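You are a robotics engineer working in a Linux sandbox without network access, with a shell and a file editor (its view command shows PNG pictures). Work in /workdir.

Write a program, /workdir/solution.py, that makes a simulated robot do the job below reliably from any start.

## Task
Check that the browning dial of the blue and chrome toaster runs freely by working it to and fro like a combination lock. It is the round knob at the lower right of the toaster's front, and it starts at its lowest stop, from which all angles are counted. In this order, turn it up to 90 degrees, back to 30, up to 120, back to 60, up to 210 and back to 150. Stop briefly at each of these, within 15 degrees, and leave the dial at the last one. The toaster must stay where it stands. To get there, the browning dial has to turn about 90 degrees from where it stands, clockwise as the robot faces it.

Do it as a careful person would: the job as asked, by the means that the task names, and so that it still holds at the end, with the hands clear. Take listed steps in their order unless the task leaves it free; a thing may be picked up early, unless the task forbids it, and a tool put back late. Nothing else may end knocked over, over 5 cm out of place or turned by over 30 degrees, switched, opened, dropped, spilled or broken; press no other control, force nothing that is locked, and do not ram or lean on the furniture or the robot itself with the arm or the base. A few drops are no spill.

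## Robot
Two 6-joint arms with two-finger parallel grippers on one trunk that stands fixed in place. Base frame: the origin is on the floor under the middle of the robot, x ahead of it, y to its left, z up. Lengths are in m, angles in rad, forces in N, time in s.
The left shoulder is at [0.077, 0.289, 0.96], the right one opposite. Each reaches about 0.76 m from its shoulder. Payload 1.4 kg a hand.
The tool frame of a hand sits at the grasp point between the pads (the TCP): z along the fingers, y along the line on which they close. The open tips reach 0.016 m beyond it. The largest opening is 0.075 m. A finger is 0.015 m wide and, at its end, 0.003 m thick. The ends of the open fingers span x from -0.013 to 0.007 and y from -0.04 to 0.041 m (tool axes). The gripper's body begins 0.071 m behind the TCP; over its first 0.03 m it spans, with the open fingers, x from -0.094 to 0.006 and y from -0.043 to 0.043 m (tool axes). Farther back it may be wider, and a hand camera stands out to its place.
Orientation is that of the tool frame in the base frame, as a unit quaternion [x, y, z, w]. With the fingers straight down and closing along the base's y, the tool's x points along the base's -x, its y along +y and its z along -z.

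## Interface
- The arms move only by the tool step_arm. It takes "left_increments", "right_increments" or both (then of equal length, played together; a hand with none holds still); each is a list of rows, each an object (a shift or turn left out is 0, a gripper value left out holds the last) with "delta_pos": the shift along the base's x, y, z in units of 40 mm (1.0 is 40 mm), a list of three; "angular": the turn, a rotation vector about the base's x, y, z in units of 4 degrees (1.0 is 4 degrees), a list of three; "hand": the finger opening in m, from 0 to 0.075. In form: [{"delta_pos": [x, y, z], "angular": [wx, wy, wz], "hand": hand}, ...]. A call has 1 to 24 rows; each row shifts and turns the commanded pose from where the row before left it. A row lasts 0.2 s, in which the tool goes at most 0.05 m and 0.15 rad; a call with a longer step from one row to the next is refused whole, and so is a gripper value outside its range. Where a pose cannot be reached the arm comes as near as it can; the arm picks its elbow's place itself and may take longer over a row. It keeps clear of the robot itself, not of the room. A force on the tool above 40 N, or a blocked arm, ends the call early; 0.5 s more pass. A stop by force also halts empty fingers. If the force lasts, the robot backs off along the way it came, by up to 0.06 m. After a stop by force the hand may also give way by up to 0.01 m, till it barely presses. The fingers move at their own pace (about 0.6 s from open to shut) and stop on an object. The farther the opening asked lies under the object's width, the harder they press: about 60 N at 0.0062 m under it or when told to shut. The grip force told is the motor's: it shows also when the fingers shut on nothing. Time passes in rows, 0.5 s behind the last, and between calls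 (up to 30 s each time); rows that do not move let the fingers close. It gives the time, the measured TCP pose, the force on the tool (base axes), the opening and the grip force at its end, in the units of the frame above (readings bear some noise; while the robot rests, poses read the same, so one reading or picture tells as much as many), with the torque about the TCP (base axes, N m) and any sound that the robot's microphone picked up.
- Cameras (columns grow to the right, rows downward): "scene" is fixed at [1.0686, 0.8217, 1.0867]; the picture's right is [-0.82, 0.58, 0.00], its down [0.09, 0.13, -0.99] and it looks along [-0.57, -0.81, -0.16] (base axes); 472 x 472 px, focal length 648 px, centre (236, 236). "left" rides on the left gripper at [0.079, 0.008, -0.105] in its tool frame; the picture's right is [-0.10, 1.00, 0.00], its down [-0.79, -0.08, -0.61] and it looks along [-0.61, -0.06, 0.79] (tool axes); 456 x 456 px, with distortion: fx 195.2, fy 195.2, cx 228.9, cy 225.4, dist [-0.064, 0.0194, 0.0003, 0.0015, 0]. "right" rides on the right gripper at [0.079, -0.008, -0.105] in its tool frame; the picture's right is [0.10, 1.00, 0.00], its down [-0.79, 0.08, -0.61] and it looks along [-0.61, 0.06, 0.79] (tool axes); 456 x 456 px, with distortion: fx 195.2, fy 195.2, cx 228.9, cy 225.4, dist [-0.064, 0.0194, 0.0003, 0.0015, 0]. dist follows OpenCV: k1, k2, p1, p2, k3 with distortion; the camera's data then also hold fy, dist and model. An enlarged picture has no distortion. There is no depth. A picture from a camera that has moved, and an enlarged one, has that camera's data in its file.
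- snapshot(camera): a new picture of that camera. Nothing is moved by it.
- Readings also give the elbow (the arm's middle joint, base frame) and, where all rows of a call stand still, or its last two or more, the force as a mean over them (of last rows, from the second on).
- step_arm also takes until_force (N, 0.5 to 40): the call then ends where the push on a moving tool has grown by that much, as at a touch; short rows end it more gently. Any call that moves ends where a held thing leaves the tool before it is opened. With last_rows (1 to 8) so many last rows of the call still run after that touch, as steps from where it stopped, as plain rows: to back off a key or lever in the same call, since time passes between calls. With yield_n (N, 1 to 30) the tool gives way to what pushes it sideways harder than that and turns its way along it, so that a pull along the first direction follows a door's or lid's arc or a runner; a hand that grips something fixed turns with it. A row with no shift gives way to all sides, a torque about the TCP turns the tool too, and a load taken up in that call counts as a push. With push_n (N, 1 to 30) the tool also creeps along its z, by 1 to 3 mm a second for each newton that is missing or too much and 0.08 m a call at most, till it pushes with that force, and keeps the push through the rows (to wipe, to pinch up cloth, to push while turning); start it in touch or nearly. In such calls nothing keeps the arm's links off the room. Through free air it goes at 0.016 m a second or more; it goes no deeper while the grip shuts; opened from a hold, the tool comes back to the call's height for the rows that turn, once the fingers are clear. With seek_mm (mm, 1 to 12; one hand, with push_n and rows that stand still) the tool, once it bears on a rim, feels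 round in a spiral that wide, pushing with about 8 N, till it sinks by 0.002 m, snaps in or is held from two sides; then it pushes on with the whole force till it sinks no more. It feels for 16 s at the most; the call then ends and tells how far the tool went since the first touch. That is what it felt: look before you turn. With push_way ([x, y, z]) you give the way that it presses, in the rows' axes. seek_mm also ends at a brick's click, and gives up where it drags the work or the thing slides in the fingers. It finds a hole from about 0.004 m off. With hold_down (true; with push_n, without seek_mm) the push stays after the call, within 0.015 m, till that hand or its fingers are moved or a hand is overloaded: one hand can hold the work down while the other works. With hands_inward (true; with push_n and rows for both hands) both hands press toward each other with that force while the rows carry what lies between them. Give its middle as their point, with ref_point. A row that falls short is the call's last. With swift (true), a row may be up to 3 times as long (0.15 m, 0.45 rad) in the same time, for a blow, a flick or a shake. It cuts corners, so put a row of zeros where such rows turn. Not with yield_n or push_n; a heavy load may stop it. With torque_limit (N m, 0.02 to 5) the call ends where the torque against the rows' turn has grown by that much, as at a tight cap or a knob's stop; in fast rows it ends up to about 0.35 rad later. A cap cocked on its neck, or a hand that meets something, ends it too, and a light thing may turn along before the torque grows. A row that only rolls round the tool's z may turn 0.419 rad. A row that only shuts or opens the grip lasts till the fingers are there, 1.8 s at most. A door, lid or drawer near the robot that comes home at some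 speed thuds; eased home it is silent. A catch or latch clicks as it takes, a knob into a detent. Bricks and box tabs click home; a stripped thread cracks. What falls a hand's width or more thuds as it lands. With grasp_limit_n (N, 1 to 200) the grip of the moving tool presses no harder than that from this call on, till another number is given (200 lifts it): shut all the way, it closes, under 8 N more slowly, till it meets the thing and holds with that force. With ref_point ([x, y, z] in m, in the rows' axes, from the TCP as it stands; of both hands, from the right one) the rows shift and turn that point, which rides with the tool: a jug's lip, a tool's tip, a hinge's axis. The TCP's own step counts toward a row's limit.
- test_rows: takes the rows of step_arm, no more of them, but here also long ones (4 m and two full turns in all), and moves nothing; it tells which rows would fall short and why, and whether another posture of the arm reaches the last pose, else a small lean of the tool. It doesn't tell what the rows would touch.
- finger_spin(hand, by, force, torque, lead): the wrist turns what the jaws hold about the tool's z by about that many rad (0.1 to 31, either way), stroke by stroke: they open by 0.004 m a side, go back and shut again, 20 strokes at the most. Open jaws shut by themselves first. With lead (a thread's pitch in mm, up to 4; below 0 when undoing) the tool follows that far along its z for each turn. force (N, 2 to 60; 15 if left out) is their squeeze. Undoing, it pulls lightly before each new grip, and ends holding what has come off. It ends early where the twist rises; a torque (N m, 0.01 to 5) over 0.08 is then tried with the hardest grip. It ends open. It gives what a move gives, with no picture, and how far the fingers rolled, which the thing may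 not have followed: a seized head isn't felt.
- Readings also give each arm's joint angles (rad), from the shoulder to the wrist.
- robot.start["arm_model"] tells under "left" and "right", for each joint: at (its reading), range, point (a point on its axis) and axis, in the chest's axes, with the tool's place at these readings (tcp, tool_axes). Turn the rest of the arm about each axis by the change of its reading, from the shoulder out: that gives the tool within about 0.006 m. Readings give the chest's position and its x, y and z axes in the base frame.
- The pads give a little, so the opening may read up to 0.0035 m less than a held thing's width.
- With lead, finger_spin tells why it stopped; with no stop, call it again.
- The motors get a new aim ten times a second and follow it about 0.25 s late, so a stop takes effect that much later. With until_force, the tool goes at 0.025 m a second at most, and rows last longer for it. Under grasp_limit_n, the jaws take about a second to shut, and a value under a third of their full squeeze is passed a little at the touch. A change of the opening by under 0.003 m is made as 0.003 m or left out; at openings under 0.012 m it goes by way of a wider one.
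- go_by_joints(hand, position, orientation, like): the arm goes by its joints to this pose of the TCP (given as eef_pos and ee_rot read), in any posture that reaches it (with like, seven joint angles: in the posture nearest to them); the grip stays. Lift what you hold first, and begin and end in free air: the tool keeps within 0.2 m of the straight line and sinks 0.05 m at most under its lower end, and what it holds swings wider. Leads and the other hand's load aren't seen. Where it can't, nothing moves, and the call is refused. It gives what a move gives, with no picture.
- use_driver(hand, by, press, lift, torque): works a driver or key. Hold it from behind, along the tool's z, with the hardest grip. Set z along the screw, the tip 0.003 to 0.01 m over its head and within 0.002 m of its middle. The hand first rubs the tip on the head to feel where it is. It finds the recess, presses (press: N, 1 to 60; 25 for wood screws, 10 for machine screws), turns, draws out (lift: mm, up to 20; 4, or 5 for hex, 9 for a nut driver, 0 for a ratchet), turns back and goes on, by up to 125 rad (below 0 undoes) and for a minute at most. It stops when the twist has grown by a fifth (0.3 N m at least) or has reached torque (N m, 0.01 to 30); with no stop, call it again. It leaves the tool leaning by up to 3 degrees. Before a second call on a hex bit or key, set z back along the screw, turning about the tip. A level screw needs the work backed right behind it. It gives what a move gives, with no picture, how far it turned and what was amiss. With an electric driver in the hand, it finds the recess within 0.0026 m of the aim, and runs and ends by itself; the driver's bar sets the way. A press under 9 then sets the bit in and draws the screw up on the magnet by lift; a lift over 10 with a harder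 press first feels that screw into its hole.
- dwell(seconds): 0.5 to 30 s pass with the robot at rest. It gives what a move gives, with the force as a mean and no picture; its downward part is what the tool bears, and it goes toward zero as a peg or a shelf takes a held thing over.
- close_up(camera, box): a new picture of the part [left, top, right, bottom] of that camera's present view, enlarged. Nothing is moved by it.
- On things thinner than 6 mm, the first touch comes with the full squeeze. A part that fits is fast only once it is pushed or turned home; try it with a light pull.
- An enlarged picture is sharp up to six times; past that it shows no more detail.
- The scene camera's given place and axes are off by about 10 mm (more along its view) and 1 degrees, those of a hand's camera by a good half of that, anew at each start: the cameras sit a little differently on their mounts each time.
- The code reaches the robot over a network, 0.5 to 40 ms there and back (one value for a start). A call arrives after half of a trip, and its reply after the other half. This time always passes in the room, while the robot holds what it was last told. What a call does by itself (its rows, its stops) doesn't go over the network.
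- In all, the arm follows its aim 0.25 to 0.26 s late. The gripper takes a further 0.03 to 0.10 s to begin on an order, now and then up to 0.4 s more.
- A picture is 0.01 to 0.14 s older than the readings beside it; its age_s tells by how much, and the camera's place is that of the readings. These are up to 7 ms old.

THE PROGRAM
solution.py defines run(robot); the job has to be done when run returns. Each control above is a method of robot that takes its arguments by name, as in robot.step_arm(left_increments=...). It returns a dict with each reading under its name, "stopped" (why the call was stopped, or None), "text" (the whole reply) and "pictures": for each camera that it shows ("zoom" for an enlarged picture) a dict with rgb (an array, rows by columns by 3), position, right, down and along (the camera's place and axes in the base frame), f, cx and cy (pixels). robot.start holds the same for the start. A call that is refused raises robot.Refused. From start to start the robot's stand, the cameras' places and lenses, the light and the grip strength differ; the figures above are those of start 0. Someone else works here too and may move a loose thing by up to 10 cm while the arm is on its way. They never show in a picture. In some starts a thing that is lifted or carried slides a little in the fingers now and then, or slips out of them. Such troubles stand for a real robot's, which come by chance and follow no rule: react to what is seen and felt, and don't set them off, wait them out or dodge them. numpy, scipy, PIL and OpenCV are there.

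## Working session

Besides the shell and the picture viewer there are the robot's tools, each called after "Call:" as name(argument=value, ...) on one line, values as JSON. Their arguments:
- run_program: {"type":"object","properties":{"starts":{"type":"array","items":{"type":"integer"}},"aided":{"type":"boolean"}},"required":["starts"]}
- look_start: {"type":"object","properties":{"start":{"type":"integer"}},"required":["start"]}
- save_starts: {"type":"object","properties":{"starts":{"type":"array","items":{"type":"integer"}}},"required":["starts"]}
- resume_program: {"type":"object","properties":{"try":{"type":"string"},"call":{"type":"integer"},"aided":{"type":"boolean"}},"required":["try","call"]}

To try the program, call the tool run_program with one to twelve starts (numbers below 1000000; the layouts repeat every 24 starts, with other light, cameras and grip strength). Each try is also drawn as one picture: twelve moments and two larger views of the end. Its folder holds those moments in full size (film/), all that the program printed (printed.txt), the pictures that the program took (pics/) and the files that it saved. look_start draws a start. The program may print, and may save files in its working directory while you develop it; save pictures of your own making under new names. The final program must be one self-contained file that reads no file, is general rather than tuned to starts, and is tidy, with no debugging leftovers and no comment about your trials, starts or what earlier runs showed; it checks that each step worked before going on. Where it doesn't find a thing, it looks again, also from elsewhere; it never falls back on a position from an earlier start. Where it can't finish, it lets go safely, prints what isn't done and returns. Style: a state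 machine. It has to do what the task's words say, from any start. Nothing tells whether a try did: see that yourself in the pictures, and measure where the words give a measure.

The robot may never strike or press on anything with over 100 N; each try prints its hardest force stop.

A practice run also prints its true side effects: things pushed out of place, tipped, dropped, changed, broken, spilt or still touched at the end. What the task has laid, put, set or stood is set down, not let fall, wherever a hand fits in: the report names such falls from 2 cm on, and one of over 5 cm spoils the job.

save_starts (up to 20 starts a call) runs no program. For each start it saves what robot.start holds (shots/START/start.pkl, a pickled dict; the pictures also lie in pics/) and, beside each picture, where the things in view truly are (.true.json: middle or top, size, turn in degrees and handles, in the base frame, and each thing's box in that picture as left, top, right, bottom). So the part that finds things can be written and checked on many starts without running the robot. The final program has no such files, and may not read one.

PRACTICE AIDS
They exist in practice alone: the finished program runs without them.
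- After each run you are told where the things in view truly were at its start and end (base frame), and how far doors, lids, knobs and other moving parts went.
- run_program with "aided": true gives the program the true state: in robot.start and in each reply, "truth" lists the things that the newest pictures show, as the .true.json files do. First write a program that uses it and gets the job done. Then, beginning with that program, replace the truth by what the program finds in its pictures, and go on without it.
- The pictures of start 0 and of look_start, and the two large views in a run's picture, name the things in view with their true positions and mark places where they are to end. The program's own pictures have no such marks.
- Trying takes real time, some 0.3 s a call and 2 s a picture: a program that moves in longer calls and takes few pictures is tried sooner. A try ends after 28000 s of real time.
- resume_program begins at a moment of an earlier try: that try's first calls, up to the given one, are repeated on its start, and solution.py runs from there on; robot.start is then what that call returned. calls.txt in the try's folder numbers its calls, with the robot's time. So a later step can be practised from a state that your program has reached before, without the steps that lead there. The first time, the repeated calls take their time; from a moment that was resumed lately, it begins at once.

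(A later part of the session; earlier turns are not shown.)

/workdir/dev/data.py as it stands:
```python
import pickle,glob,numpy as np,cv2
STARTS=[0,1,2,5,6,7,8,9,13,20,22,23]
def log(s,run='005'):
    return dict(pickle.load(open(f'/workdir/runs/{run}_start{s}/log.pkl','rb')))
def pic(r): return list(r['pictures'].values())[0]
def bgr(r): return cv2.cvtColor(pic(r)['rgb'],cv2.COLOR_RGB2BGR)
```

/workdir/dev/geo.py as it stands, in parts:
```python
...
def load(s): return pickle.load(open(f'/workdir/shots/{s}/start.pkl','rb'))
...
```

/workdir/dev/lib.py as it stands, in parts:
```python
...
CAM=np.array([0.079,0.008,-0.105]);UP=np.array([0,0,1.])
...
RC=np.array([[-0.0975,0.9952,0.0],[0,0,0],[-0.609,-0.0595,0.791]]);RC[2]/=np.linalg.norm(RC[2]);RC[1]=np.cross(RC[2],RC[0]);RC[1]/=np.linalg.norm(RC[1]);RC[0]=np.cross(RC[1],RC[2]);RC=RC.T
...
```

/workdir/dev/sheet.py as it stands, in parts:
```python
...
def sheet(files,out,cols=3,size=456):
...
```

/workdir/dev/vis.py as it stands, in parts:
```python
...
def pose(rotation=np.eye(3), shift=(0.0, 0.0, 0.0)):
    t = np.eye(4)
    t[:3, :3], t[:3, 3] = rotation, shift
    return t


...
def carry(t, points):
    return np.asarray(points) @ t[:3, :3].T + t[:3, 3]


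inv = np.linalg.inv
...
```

View /workdir/dev/c.png

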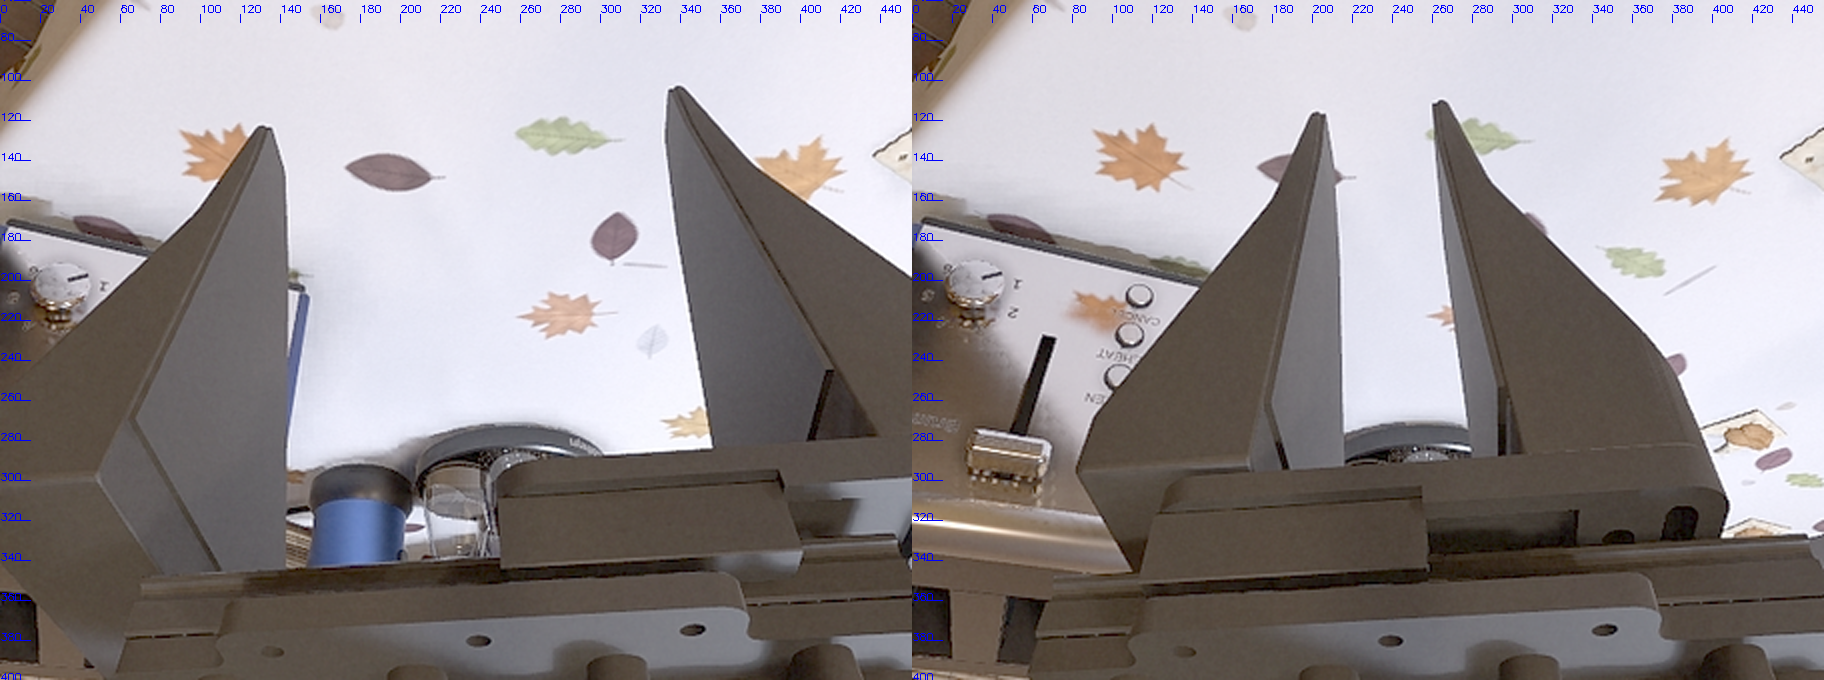

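```bash
cd /workdir; ls; ls dev; ls runs | head -50; cat dev/vis.py; cat dev/t3.py
```

```text
dev
pics
runs
shots
solution.py
start0
a.png
b.png
ba.pkl
c.png
crop.png
data.py
geo.py
kin.py
lib.py
poses.pkl
scenes0.png
scenes1.png
sheet.py
t1.py
t2.py
t3.py
t4.py
top.png
top11.png
top14.png
top16.png
top18.png
top2.png
top21.png
top22.png
vis.py
003_start0
004_start15
005_start0
005_start1
005_start13
005_start2
005_start20
005_start22
005_start23
005_start5
005_start6
005_start7
005_start8
005_start9
import cv2
import numpy as np
from scipy.spatial.transform import Rotation

UP = np.array([0.0, 0.0, 1.0])
DARK, BLUE = 0, 1


def unit(v):
    return v / np.linalg.norm(v, axis=-1, keepdims=True)


def pose(rotation=np.eye(3), shift=(0.0, 0.0, 0.0)):
    t = np.eye(4)
    t[:3, :3], t[:3, 3] = rotation, shift
    return t


def turn(axes, *degrees):
    return pose(Rotation.from_euler(axes, np.squeeze(degrees), degrees=True).as_matrix())


def slide(*shift):
    return pose(shift=np.ravel(shift))


def twist(x):
    return pose(Rotation.from_rotvec(x[3:]).as_matrix(), x[:3])


def untwist(t):
    return np.r_[t[:3, 3], Rotation.from_matrix(t[:3, :3]).as_rotvec()]


def carry(t, points):
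    return np.asarray(points) @ t[:3, :3].T + t[:3, 3]


inv = np.linalg.inv


class Edges:
    """Short pieces of outline: middle, direction, the way to the marked side, and its tint."""

    def __init__(self):
        self.points, self.along, self.inward = np.empty((3, 0, 3))
        self.tint = np.empty(0, int)
        self.part = np.empty(0, int)

    def add(self, points, along, inward, tint):
        n = len(points)
        self.points = np.r_[self.points, points]
        self.along = np.r_[self.along, np.broadcast_to(along, (n, 3))]
        self.inward = np.r_[self.inward, np.broadcast_to(inward, (n, 3))]
        self.tint = np.r_[self.tint, np.full(n, tint)]
        self.part = np.r_[self.part, np.full(n, self.part.max(initial=-1) + 1)]

    def line(self, start, end, inward, tint=DARK, pitch=0.003, count=None):
        start, end = np.array(start), np.array(end)
        count = count or max(2, round(np.linalg.norm(end - start) / pitch) + 1)
        self.add(np.linspace(start, end, count), unit(end - start), inward, tint)

    def ring(self, middle, radius, count=14):
        a = np.linspace(0, 2 * np.pi, count, endpoint=False)
        out = np.c_[np.cos(a), np.sin(a), 0 * a]
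        self.add(middle + radius * out, np.cross(UP, out), -out, DARK)


class Picture:
    def __init__(self, data):
        self.f, self.centre = data["f"], np.array([data["cx"], data["cy"]])
        rgb = cv2.GaussianBlur(np.asarray(data["rgb"], np.float32), (0, 0), 0.8)
        self.grey = rgb.mean(axis=2)
        blue = rgb[..., 2] - 0.7 * (rgb[..., 0] + rgb[..., 1])
        self.layers = np.dstack([-self.grey, blue, self.grey + 0.15 * self.grey.mean() + 2])
        self.hidden = np.zeros(self.grey.shape, np.uint8)

    def project(self, points):
        return points[..., :2] / np.maximum(points[..., 2:], 1e-3) * self.f + self.centre

    def sample(self, layer, pixels, outside=cv2.BORDER_REPLICATE):
        at = np.asarray(pixels, np.float32).reshape(len(pixels), -1, 2)
        values = cv2.remap(layer, at, None, cv2.INTER_LINEAR, borderMode=outside)
        return values.reshape(pixels.shape[:-1] + layer.shape[2:])

    def shows(self, pixels):
        return self.sample(1 - self.hidden, pixels, cv2.BORDER_CONSTANT) > 0

    def find_edges(self, edges, place, reach):
        at = self.project(carry(place, edges.points))
        along = self.project(carry(place, edges.points + 0.001 * edges.along)) - at
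        inward = self.project(carry(place, edges.points + 0.001 * edges.inward)) - at
        normal = unit(along[:, ::-1] * [1, -1])
        normal *= np.sign(np.sum(normal * inward, axis=1, keepdims=True))
        steps = np.arange(-reach - 1, reach + 2)
        grid = (at[:, None, None] + normal[:, None, None] * steps[:, None, None]
                + along[:, None, None] * np.linspace(-1, 1, 5)[:, None])
        values = self.sample(self.layers, grid).mean(axis=2)
        rows = np.arange(len(at))
        slope = np.gradient(values[rows, :, edges.tint], axis=1) / values[..., 2].mean(axis=1, keepdims=True)
        peak = np.argmax(slope[:, 1:-1] * np.exp(-0.5 * (steps[1:-1] / reach) ** 2), axis=1) + 1
        before, top, after = (slope[rows, peak + k] for k in (-1, 0, 1))
        offset = steps[peak] + np.clip(0.5 * (after - before) / np.maximum(2 * top - before - after, 1e-6), -1, 1)
        return at + normal * offset[:, None], normal, np.clip(top / 0.1, 0, 1), self.shows(at)


def fit_pose(views, guess, spread, reaches=(8, 5, 3, 3)):
    x = np.zeros(6)
    for reach in reaches:
        found = [p.find_edges(e, guess @ twist(x), reach) for p, e in views]
        strength, seen = (np.concatenate([f[k] for f in found]) for k in (2, 3))

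        def misses(x):
            return np.concatenate([np.sum((p.project(carry(guess @ twist(x), e.points)) - f[0]) * f[1], axis=1)
                                   for (p, e), f in zip(views, found)])

        for _ in range(5):
            miss = misses(x)
            jac = np.column_stack([(misses(x + d) - miss) / 1e-5 for d in 1e-5 * np.eye(6)])
            weight = seen * strength / (1 + (miss / (0.25 * reach)) ** 2) ** 2
            info = jac.T @ (weight[:, None] * jac) + np.diag(spread ** -2.0)
            x = x - np.linalg.solve(info, jac.T @ (weight * miss) + x / spread ** 2)
    support = np.sum(seen * strength * (np.abs(misses(x)) < 1.0)) / max(seen.sum(), 40)
    return guess @ twist(x), support, np.sqrt(np.diag(inv(info)))


def search_panel(picture, edges, planes, span, cell=0.0015):
    low = edges.points[:, :2].min(axis=0)
    cells = np.round((edges.points[:, :2] - low) / cell).astype(int)
    stencil = np.zeros((*(cells.max(axis=0) + 1)[::-1], 3), np.float32)
    votes = np.c_[edges.inward[:, :2] * (edges.tint == DARK)[:, None], edges.inward[:, 0] * (edges.tint == BLUE)]
    np.add.at(stencil, (cells[:, 1], cells[:, 0]), votes / len(cells))
    margin = np.round(np.array(span) / cell).astype(int)
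    size = tuple(int(n) for n in cells.max(axis=0) + 1 + 2 * margin)
    corner = low - margin * cell
    lens = np.array([[picture.f, 0, picture.centre[0]], [0, picture.f, picture.centre[1]], [0, 0, 1]])
    layers = np.dstack([picture.layers, 1 - picture.hidden]).astype(np.float32)
    hits = []
    for plane in planes:
        warp = lens @ plane[:3, [0, 1, 3]] @ np.array([[cell, 0, corner[0]], [0, cell, corner[1]], [0, 0, 1]])
        flat = cv2.warpPerspective(layers, warp, size, flags=cv2.INTER_LINEAR | cv2.WARP_INVERSE_MAP)
        dark, blue, light, shown = cv2.split(cv2.GaussianBlur(flat, (0, 0), 1.0))
        gain = (shown > 0.95) / (0.6 * light + 1e-3)
        slopes = [cv2.Sobel(layer, -1, dx, 1 - dx) * gain / 2 for layer, dx in ((dark, 1), (dark, 0), (blue, 1))]
        scores = cv2.matchTemplate(np.tanh(np.dstack(slopes)).astype(np.float32), stencil, cv2.TM_CCORR)
        _, score, _, spot = cv2.minMaxLoc(scores)
        hits.append((score, plane @ slide(*(spot - margin) * cell, 0)))
    return sorted(hits, key=lambda hit: -hit[0])
import sys;sys.path.insert(0,'dev')
from data import *
from vis import *
import time,pickle
np.set_printoptions(precision=4,suppress=True,linewidth=150)
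M0=np.array([.0723,-.0345,.0033,.0131,.007,.001,-.038,0,0,0,0.004,.024])
def panel(m=M0):
    h,v0,sw,sv,rb,wb,um,wt,wp,taper,vb,db=m
    e=Edges()
    for s in (-1,1):
        e.line((um+s*h,-.03,wt),(um+s*(h+taper),.09,wt),(s,0,0),BLUE,count=41)
        e.line((um+s*sw,.016,0),(um+s*sw,.064,0),(-s,0,0),count=17)
    e.line((um-.0015,sv,0),(um+.0015,sv,0),(0,1,0),count=3)
    e.line((um-.068,v0,wp),(um+.068,v0,wp),(0,-1,0),count=46)
    for k in (-1,0,1): e.ring((-.0739,vb+k*db,wb),rb)
    return e
a=np.array([.9397,-.342,0]);Rw=np.c_[np.cross(a,UP),UP,-a]
def campose(p): return pose(np.c_[p['right'],p['down'],p['along']],p['position'])
def draw(r,T,e,sc=1):
    im=bgr(r).astype('f4');im=np.clip(im*(90/im.mean()),0,255).astype('u1');P=Picture(pic(r))
    im=cv2.resize(im,None,fx=sc,fy=sc,interpolation=cv2.INTER_CUBIC)
    for q in P.project(carry(T,e.points)): cv2.circle(im,tuple(((q+.5)*sc-.5).round().astype(int).tolist()),1,(0,255,0),-1)
    return im
if __name__=='__main__':
  e=panel();out={};ims=[]
  for s in STARTS:
    l=log(s);W=pose(Rw,l['truth']+a*.0075);line=f'{s}:'
    for k in ('surveyz','mid','work-50','work-90','work45','work90'):
        P=Picture(pic(l[k]));G=inv(campose(pic(l[k])))@W;t=time.time()
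        d=abs(G[:3,2]@G[:3,3])
        planes=[G@slide(0,0,dd*d)@turn('z',r) for dd in (-.08,-.04,0,.04,.08) for r in (-4,0,4)]
        hits=search_panel(P,e,planes,(.06,.06))
        fits=[fit_pose([(P,e)],h[1],np.array([.01]*3+[.08]*3)) for h in hits[:3]]
        T,sup,sd=max(fits,key=lambda f:f[1]);out[s,k]=T,sup
        line+=f' {k} {hits[0][0]:.2f}/{sup:.2f}'
        if s in (0,6,23): ims.append(draw(l[k],T,e))
    print(line,round(time.time()-t,2))
  pickle.dump(out,open('dev/poses.pkl','wb'))
  from sheet import sheet
  sheet(ims,'dev/a.png',6,300)
```

```bash
cd /workdir; cat dev/lib.py; cat dev/kin.py; cat dev/data.py; cat dev/sheet.py; cat solution.py | tail -80
```

```text
import numpy as np, pickle
from scipy.spatial.transform import Rotation as Rot
np.set_printoptions(precision=4,suppress=True,linewidth=160)
def grip(a,theta,tilt=0):
    a=np.array(a,float);a/=np.linalg.norm(a)
    x=np.array([0,0,-1.]);R0=np.c_[x,np.cross(a,x),a]
    return R0@Rot.from_euler('z',theta,degrees=True).as_matrix()@Rot.from_euler('y',tilt,degrees=True).as_matrix()
class Arm:
    def __init__(s,robot,h):
        s.r=robot;s.h=h;s.last=robot.start;s.p,s.R=s.pose();s.log=[]
    def pose(s,r=None):
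        r=r or s.last
        return np.array(r[s.h+'_eef_pos']),Rot.from_quat(r[s.h+'_ee_rot']).as_matrix()
    def rows(s,p,R,hand=None,step=0.03,ang=0.12):
        dp=p-s.p;dr=Rot.from_matrix(R@s.R.T).as_rotvec()
        n=int(max(1,np.ceil(np.linalg.norm(dp)/step),np.ceil(np.linalg.norm(dr)/ang)))
        row={'delta_pos':list(dp/n/0.04),'angular':list(np.degrees(dr)/n/4)}
        if hand is not None: row['hand']=hand
        return [dict(row) for _ in range(n)]
    def go(s,p,R,hand=None,step=0.03,ang=0.12,**kw):
        rows=s.rows(p,R,hand,step,ang)
        while rows:
            s.last=s.r.step_arm(**{s.h+'_increments':rows[:24]},**kw);rows=rows[24:]
            if s.last['stopped']: print('STOP',s.last['stopped']);break
        s.p,s.R=p,R
        s.show();return s.last
    def show(s):
        pp,RR=s.pose()
        print('t',s.last['clock'],'err mm',((pp-s.p)*1000).round(1),'deg',np.degrees(Rot.from_matrix(RR@s.R.T).as_rotvec()).round(1),'F',s.last[s.h+'_ft_force'],'T',s.last[s.h+'_wrist_torque'],'w',s.last[s.h+'_width'],'q',s.last[s.h+'_joint angles'])
def proj(p,c):
    d=np.array(c)-np.array(p['position']);z=d@p['along']
    return p['cx']+p['f']*(d@p['right'])/z,p['cy']+p['f']*(d@p['down'])/z,z
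def box(u,v,h,n=456):
    u=int(np.clip(u,h,n-h));v=int(np.clip(v,h,n-h));return [u-h,v-h,u+h,v+h]
CAM=np.array([0.079,0.008,-0.105]);UP=np.array([0,0,1.])
def rx(d): return Rot.from_euler('x',d,degrees=True).as_matrix()
RC=np.array([[-0.0975,0.9952,0.0],[0,0,0],[-0.609,-0.0595,0.791]]);RC[2]/=np.linalg.norm(RC[2]);RC[1]=np.cross(RC[2],RC[0]);RC[1]/=np.linalg.norm(RC[1]);RC[0]=np.cross(RC[1],RC[2]);RC=RC.T
def lookat(eye,tgt):
    z=np.array(tgt,float)-eye;z/=np.linalg.norm(z);x=np.cross(UP,z);x/=np.linalg.norm(x)
    R=np.c_[x,np.cross(z,x),z]@RC.T
    return np.array(eye)-R@CAM,R
import numpy as np,pickle
from scipy.spatial.transform import Rotation as Rot
from scipy.optimize import least_squares
d=pickle.load(open('/workdir/shots/0/start.pkl','rb'))
M=d['arm_model'];CH=np.array([0,0,0.96])
def fk(h,q,links=False):
    m=M[h];R=np.eye(3);t=np.zeros(3);pts=[]
    for i in range(7):
        a=np.array(m['axis'][i]);p=np.array(m['point'][i])
        pts.append(R@p+t+CH)
        if not a.any(): continue
        Ri=Rot.from_rotvec(a/np.linalg.norm(a)*(q[i]-m['at'][i])).as_matrix()
        t=t+R@(p-Ri@p);R=R@Ri
    T=R@np.array(m['tool_axes']).T
    if links: return R@np.array(m['tcp'])+t+CH,T,pts
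    return R@np.array(m['tcp'])+t+CH,T
IDX=[0,1,3,4,5,6]
def ik(h,p,R,q0=None):
    m=M[h];q=np.array(m['at'] if q0 is None else q0,float);rg=np.array(m['range'])[IDX]
    def f(x):
        qq=q.copy();qq[IDX]=x;pp,RR=fk(h,qq)
        return np.r_[pp-p,0.2*Rot.from_matrix(RR@R.T).as_rotvec()]
    s=least_squares(f,np.clip(q[IDX],rg[:,0]+1e-4,rg[:,1]-1e-4),bounds=(rg[:,0],rg[:,1]))
    q[IDX]=s.x;return q,np.linalg.norm(s.fun)
def grip(a,theta,tilt=0):
    a=np.array(a,float);a/=np.linalg.norm(a)
    x=np.array([0,0,-1.]);R0=np.c_[x,np.cross(a,x),a]
    return R0@Rot.from_euler('z',theta,degrees=True).as_matrix()@Rot.from_euler('y',tilt,degrees=True).as_matrix()
import pickle,glob,numpy as np,cv2
STARTS=[0,1,2,5,6,7,8,9,13,20,22,23]
def log(s,run='005'):
    return dict(pickle.load(open(f'/workdir/runs/{run}_start{s}/log.pkl','rb')))
def pic(r): return list(r['pictures'].values())[0]
def bgr(r): return cv2.cvtColor(pic(r)['rgb'],cv2.COLOR_RGB2BGR)
import cv2,numpy as np,sys
def sheet(files,out,cols=3,size=456):
    ims=[]
    for f in files:
        im=cv2.imread(f) if isinstance(f,str) else f
        s=size/max(im.shape[:2]);im=cv2.resize(im,None,fx=s,fy=s,interpolation=cv2.INTER_CUBIC if s>1 else cv2.INTER_AREA)
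        c=np.zeros((size,size,3),'u1');c[:im.shape[0],:im.shape[1]]=im[:size,:size]
        if isinstance(f,str): cv2.putText(c,f.split('/')[-1],(3,14),0,0.45,(0,255,0),1)
        ims.append(c)
    while len(ims)%cols: ims.append(np.zeros((size,size,3),'u1'))
    cv2.imwrite(out,np.vstack([np.hstack(ims[i:i+cols]) for i in range(0,len(ims),cols)]))
if __name__=='__main__': sheet(sys.argv[4:],sys.argv[1],int(sys.argv[2]),int(sys.argv[3]))
import numpy as np, pickle
from scipy.spatial.transform import Rotation as Rot
np.set_printoptions(precision=4,suppress=True,linewidth=160)
def grip(a,theta,tilt=0):
    a=np.array(a,float);a/=np.linalg.norm(a)
    x=np.array([0,0,-1.]);R0=np.c_[x,np.cross(a,x),a]
    return R0@Rot.from_euler('z',theta,degrees=True).as_matrix()@Rot.from_euler('y',tilt,degrees=True).as_matrix()
class Arm:
    def __init__(s,robot,h):
        s.r=robot;s.h=h;s.last=robot.start;s.p,s.R=s.pose();s.log=[]
    def pose(s,r=None):
        r=r or s.last
        return np.array(r[s.h+'_eef_pos']),Rot.from_quat(r[s.h+'_ee_rot']).as_matrix()
    def rows(s,p,R,hand=None,step=0.03,ang=0.12):
        dp=p-s.p;dr=Rot.from_matrix(R@s.R.T).as_rotvec()
        n=int(max(1,np.ceil(np.linalg.norm(dp)/step),np.ceil(np.linalg.norm(dr)/ang)))
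        row={'delta_pos':list(dp/n/0.04),'angular':list(np.degrees(dr)/n/4)}
        if hand is not None: row['hand']=hand
        return [dict(row) for _ in range(n)]
    def go(s,p,R,hand=None,step=0.03,ang=0.12,**kw):
        rows=s.rows(p,R,hand,step,ang)
        while rows:
            s.last=s.r.step_arm(**{s.h+'_increments':rows[:24]},**kw);rows=rows[24:]
            if s.last['stopped']: print('STOP',s.last['stopped']);break
        s.p,s.R=p,R
        s.show();return s.last
    def show(s):
        pp,RR=s.pose()
        print('t',s.last['clock'],'err mm',((pp-s.p)*1000).round(1),'deg',np.degrees(Rot.from_matrix(RR@s.R.T).as_rotvec()).round(1),'F',s.last[s.h+'_ft_force'],'T',s.last[s.h+'_wrist_torque'],'w',s.last[s.h+'_width'],'q',s.last[s.h+'_joint angles'])
def proj(p,c):
    d=np.array(c)-np.array(p['position']);z=d@p['along']
    return p['cx']+p['f']*(d@p['right'])/z,p['cy']+p['f']*(d@p['down'])/z,z
def box(u,v,h,n=456):
    u=int(np.clip(u,h,n-h));v=int(np.clip(v,h,n-h));return [u-h,v-h,u+h,v+h]
CAM=np.array([0.079,0.008,-0.105]);UP=np.array([0,0,1.])
def rx(d): return Rot.from_euler('x',d,degrees=True).as_matrix()
RC=np.array([[-0.0975,0.9952,0.0],[0,0,0],[-0.609,-0.0595,0.791]]);RC[2]/=np.linalg.norm(RC[2]);RC[1]=np.cross(RC[2],RC[0]);RC[1]/=np.linalg.norm(RC[1]);RC[0]=np.cross(RC[1],RC[2]);RC=RC.T
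def lookat(eye,tgt):
    z=np.array(tgt,float)-eye;z/=np.linalg.norm(z);x=np.cross(UP,z);x/=np.linalg.norm(x)
    R=np.c_[x,np.cross(z,x),z]@RC.T
    return np.array(eye)-R@CAM,R
def run(robot):
    t=[x for x in robot.start['truth'] if 'dial' in x['name']][0]
    c=np.array(t['centre']);a=np.array([.9397,-.342,0]);up=UP;rt=np.cross(a,up)
    L=Arm(robot,'left');log=[('truth',c)]
    def shot(name,b=None):
        r=robot.close_up(camera='left',box=b) if b else robot.snapshot(camera='left')
        r.pop('truth',None);log.append((name,r));return list(r['pictures'].values())[0]
    def go(p,R,**k):
        L.go(p,R,**k);L.last=robot.dwell(seconds=0.5)
    go(*lookat(np.array([0.33,0.15,1.02]),[0.75,0,0.92]))
    shot('survey');shot('surveyz',box(228,190,100))
    f=c-rt*0.038
    eye=f-a*0.3-rt*0.05+up*0.22
    go(*lookat(eye,f-a*0.12-rt*0.17-up*0.05))
    shot('fing75',box(228,250,110))
    for w in (0.04,0.02):
        go(L.p,L.R,hand=w);shot(f'fing{int(w*1000)}',box(228,250,110))
    go(*lookat(f-a*0.28+up*0.10,f+up*0.085),hand=0.075)
    shot('mid',box(228,195,100))
    G=np.array([-0.001,0,0.009])
    for i,(th,al,ep) in enumerate(((-50,10,-10),(-90,10,-10),(45,12,10),(90,12,10))):
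        R=grip(a,th,al)@rx(ep)
        if i in(0,2): L.go(c-a*0.09+up*0.07-R@G,R,hand=0.04)
        go(c-a*0.045+up*0.015-R@G,R)
        shot(f'work{th}',box(228,190,130))
        if i in(1,3): shot(f'knob{th}',box(228,195,50));L.go(c-a*0.09+up*0.07-R@G,R)
    pickle.dump(log,open('log.pkl','wb'))
```

```bash
cd /workdir; cat > dev/s1.py <<'E'
import sys;sys.path.insert(0,'dev')
from data import *
from sheet import sheet
ims=[]
for s in (8,0,23):
    l=log(s)
    for k in ('fing40','mid','work-50','work-90'):
        im=bgr(l[k]).astype('f4');im=np.clip(im*(100/im.mean()),0,255).astype('u1');ims.append(im)
sheet(ims,'dev/a.png',4,400)
E
python dev/s1.py; ls runs/005_start8 runs/005_start8/pics; python -c "
import pickle
d=pickle.load(open('shots/0/start.pkl','rb'))
print(d.keys()); print(d['arm_model']['left']); print(d['text'][:1500])"
```

```text
runs/005_start8:
calls.txt
film
film.png
log.pkl
pics
printed.txt
solution.py

runs/005_start8/pics:
000_left.json
000_left.png
000_right.json
000_right.png
000_scene.json
000_scene.png
003_left.json
003_left.png
004_zoom.json
004_zoom.png
008_zoom.json
008_zoom.png
011_zoom.json
011_zoom.png
014_zoom.json
014_zoom.png
018_zoom.json
018_zoom.png
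023_zoom.json
023_zoom.png
026_zoom.json
026_zoom.png
027_zoom.json
027_zoom.png
033_zoom.json
033_zoom.png
037_zoom.json
037_zoom.png
038_zoom.json
038_zoom.png
dict_keys(['stopped', 'text', 'clock', 'left_eef_pos', 'left_ee_rot', 'left_ft_force', 'left_wrist_torque', 'left_width', 'left_grasp_force', 'left_joint angles', 'left_elbow', 'right_eef_pos', 'right_ee_rot', 'right_ft_force', 'right_wrist_torque', 'right_width', 'right_grasp_force', 'right_joint angles', 'right_elbow', 'chest position', 'chest axes', 'pictures', 'arm_model'])
{'at': [0.55798, 0.29863, 0.0, 1.4371, 1.3994, 1.57638, 0.55414], 'range': [[-2.58309, 3.01942], [-1.53589, 2.05949], [0.0, 0.0], [0.03491, 3.05433], [-1.53589, 1.53589], [0.03491, 3.10669], [-2.05949, 2.05949]], 'point': [[0.06, 0.3, -0.0409], [0.077, 0.2894, 0.0], [0.077, 0.2894, 0.0], [0.1429, 0.2483, 0.2523], [0.3562, 0.1151, 0.2713], [0.3902, 0.094, 0.1975], [0.3569, 0.1149, 0.162]], 'axis': [[0.0, 0.0, -1.0], [0.5294, 0.8483, 0.0], [0.0, 0.0, 0.0], [0.5294, 0.8483, 0.0], [0.5294, 0.8483, 0.0], [0.8483, -0.5294, 0.0064], [-0.0084, -0.0013, 1.0]], 'slides': [False, False, False, False, False, False, False], 'tcp': [0.314, 0.1153, 0.0306], 'tool_axes': [[-1.0, 0.0038, -0.0084], [0.0038, 1.0, 0.0014], [0.0084, 0.0013, -1.0]]}
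clock: 0.0
left_eef_pos: [0.314, 0.1154, 0.9905]
left_ee_rot: [0.002, 1.0, 0.001, 0.004]
left_ft_force: [-0.8, 0.6, 0.4]
left_wrist_torque: [0.0, -0.03, -0.02]
left_width: 0.075
left_grasp_force: 0.0
left_joint angles: [0.559, 0.298, 0.0, 1.436, 1.4, 1.576, 0.553]
left_elbow: [0.1429, 0.2479, 1.2121]
right_eef_pos: [0.3094, -0.1223, 0.9732]
right_ee_rot: [-0.002, 1.0, 0.004, -0.001]
right_ft_force: [-0.9, 0.2, 0.1]
right_wrist_torque: [0.01, -0.01, -0.01]
right_width: 0.075
right_grasp_force: 0.1
right_joint angles: [0.541, 0.271, 0.0, 1.546, 1.325, 1.564, 0.539]
right_elbow: [0.1369, -0.253, 1.2142]
chest position: [-0.0002, 0.0, 0.9599]
chest axes: [[1.0, 0.0002, 0.0], [-0.0002, 1.0, 0.0], [0.0, 0.0, 1.0]]
```

View /workdir/dev/a.png

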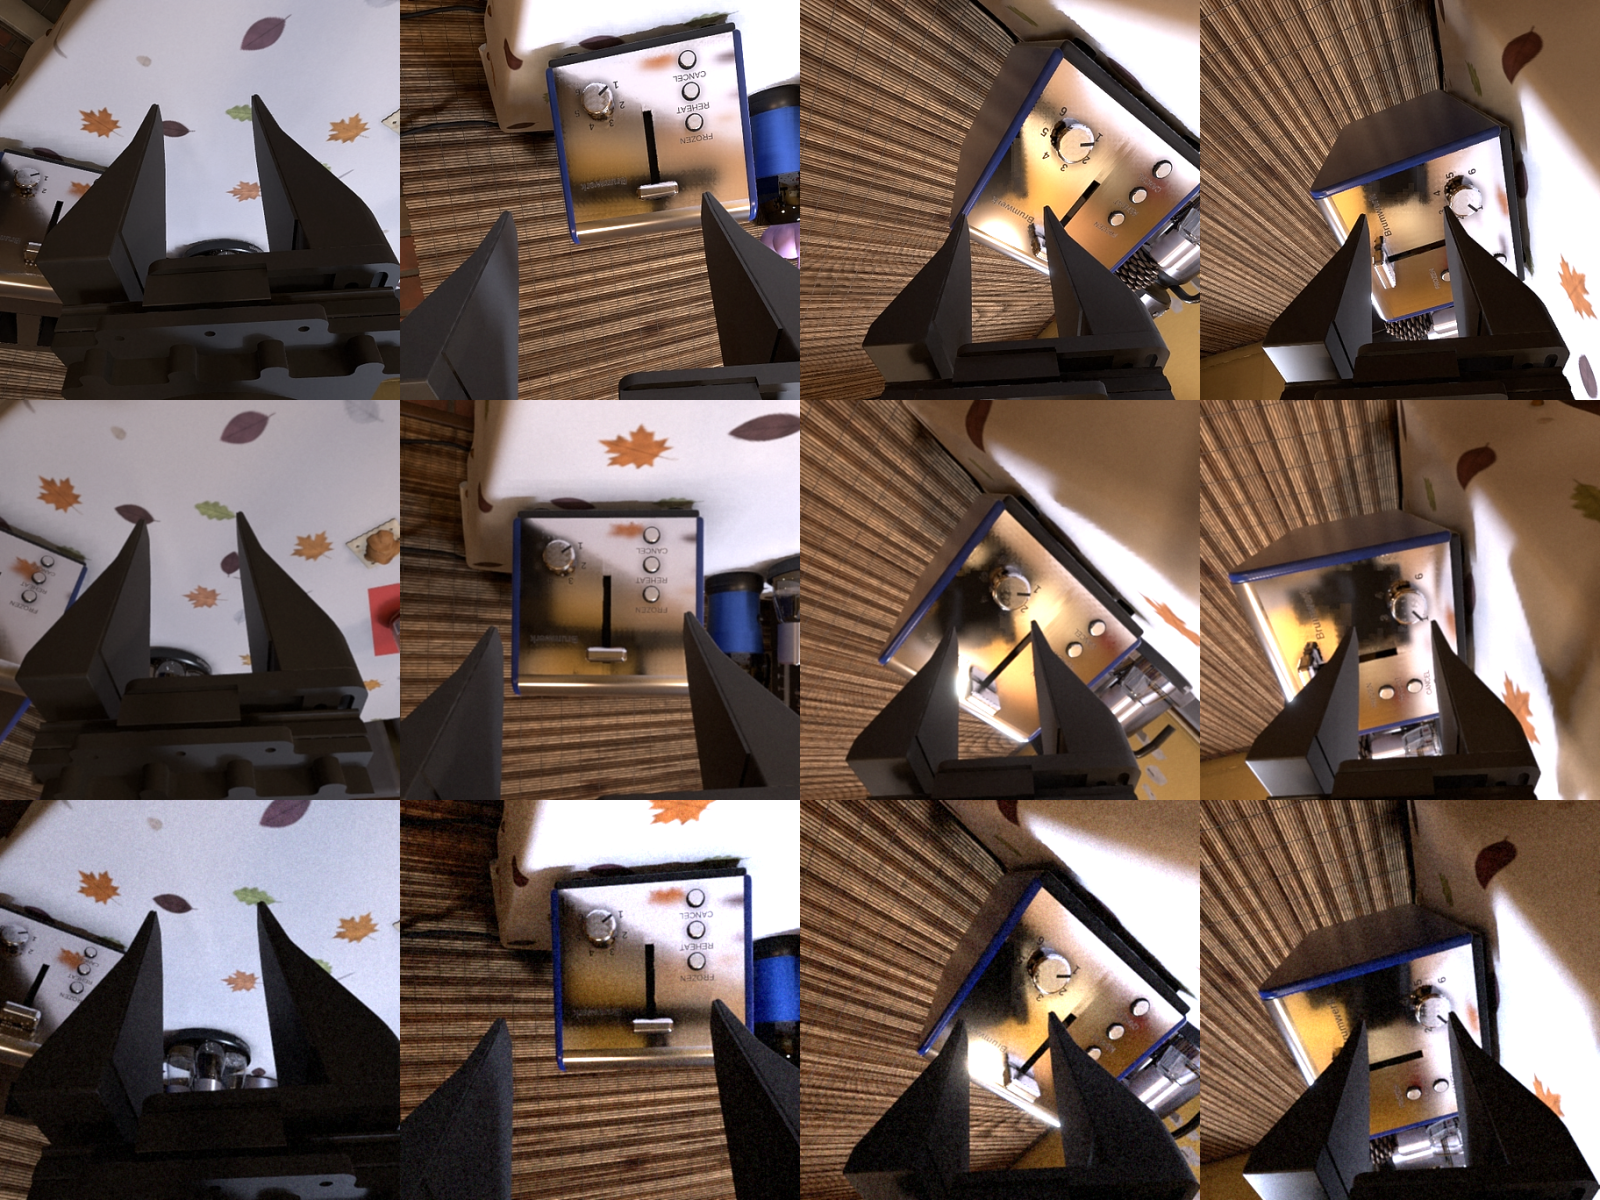

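```bash
cd /workdir; cat > dev/t5.py <<'E'
import sys;sys.path.insert(0,'dev')
from data import *
from vis import *
from lib import RC,CAM
from scipy.optimize import least_squares
np.set_printoptions(precision=4,suppress=True,linewidth=150)
MOUNT=pose(RC,(0.079,0.0075,-0.1048))
f,c=388.3,np.array([230.7,175.9])
def tri(px):
    # px: list of (side,w,pixel)
    def res(x):
        o=[]
        for s,w,p in px:
            q=carry(inv(MOUNT),np.array([x[0],s*(w/2+x[1])+x[3],x[2]]));o+=list(q[:2]/q[2]*f+c-p)
        return o
    r=least_squares(res,[0,0,0,0]);return r.x,np.abs(r.fun).max()
print('apex',tri([(-1,.075,(132,123)),(1,.075,(339,103)),(-1,.02,(203,116)),(1,.02,(264,110))]))
print('corner',tri([(-1,.075,(142,147)),(1,.075,(333,128)),(-1,.02,(212,142)),(1,.02,(261,135))]))
print('down',tri([(-1,.075,(143,275)),(1,.075,(356,283)),(-1,.02,(215,290)),(1,.02,(280,288))]))
print('out0',tri([(-1,.075,(128,126)),(1,.075,(343,106)),(-1,.02,(199,118)),(1,.02,(268,113))]))
print('out1',tri([(-1,.075,(97,168)),(1,.075,(378,143)),(-1,.02,(181,160)),(1,.02,(290,151))]))
l=log(8)
im=np.hstack([cv2.resize(np.clip(bgr(l[k])[80:320,60:400].astype('f4')**.6*9,0,255).astype('u1'),None,fx=2.3,fy=2.3,interpolation=cv2.INTER_CUBIC) for k in('fing75','fing20')])
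cv2.imwrite('dev/a.png',im)
E
python dev/t5.py; grep -h " w " runs/005_start8/printed.txt | head -5
```

```text
apex (array([0.0088, 0.0015, 0.0248, 0.0017]), np.float64(1.0488374027799097))
corner (array([-0.001 , -0.0005,  0.0227,  0.0018]), np.float64(1.9708504909177975))
down (array([-0.0418,  0.0021, -0.0148,  0.002 ]), np.float64(15.46298341328395))
out0 (array([0.008 , 0.003 , 0.024 , 0.0016]), np.float64(0.9976587363883311))
out1 (array([ 0.0087,  0.0074, -0.0031,  0.0019]), np.float64(1.2918040788283918))
t 2.0 err mm [-0.4 -2.5 -2.2] deg [ 0.2  0.4 -0.1] F [6.8, -3.9, 1.6] T [0.01, 0.1, 0.05] w 0.075 q [0.476, 0.182, 0.0, 1.7, 0.581, 1.653, 0.199]
t 5.1 err mm [-27.7 -17.7   0.4] deg [ 0.4 -6.4 -7.1] F [2.4, -0.7, -1.0] T [0.03, 0.07, -0.04] w 0.075 q [0.229, 1.063, 0.0, 0.421, 1.532, 1.6, 0.44]
t 7.1 err mm [-24.6 -18.1   3.9] deg [ 0.  -7.1 -7.1] F [6.8, -1.7, 0.2] T [0.05, 0.09, -0.04] w 0.0399 q [0.229, 1.089, 0.0, 0.353, 1.56, 1.597, 0.44]
t 9.0 err mm [-25.6 -17.9   4.1] deg [-0.  -7.4 -7. ] F [-4.2, 0.2, -2.7] T [0.03, -0.04, -0.03] w 0.0201 q [0.229, 1.049, 0.0, 0.433, 1.518, 1.599, 0.442]
t 12.4 err mm [-26.2 -13.1   3.3] deg [ 0.9 -7.4 -5.8] F [-1.2, 1.2, -1.8] T [-0.03, 0.03, 0.02] w 0.075 q [0.438, 0.567, 0.0, 1.684, -0.08, 1.6, 0.04]
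```

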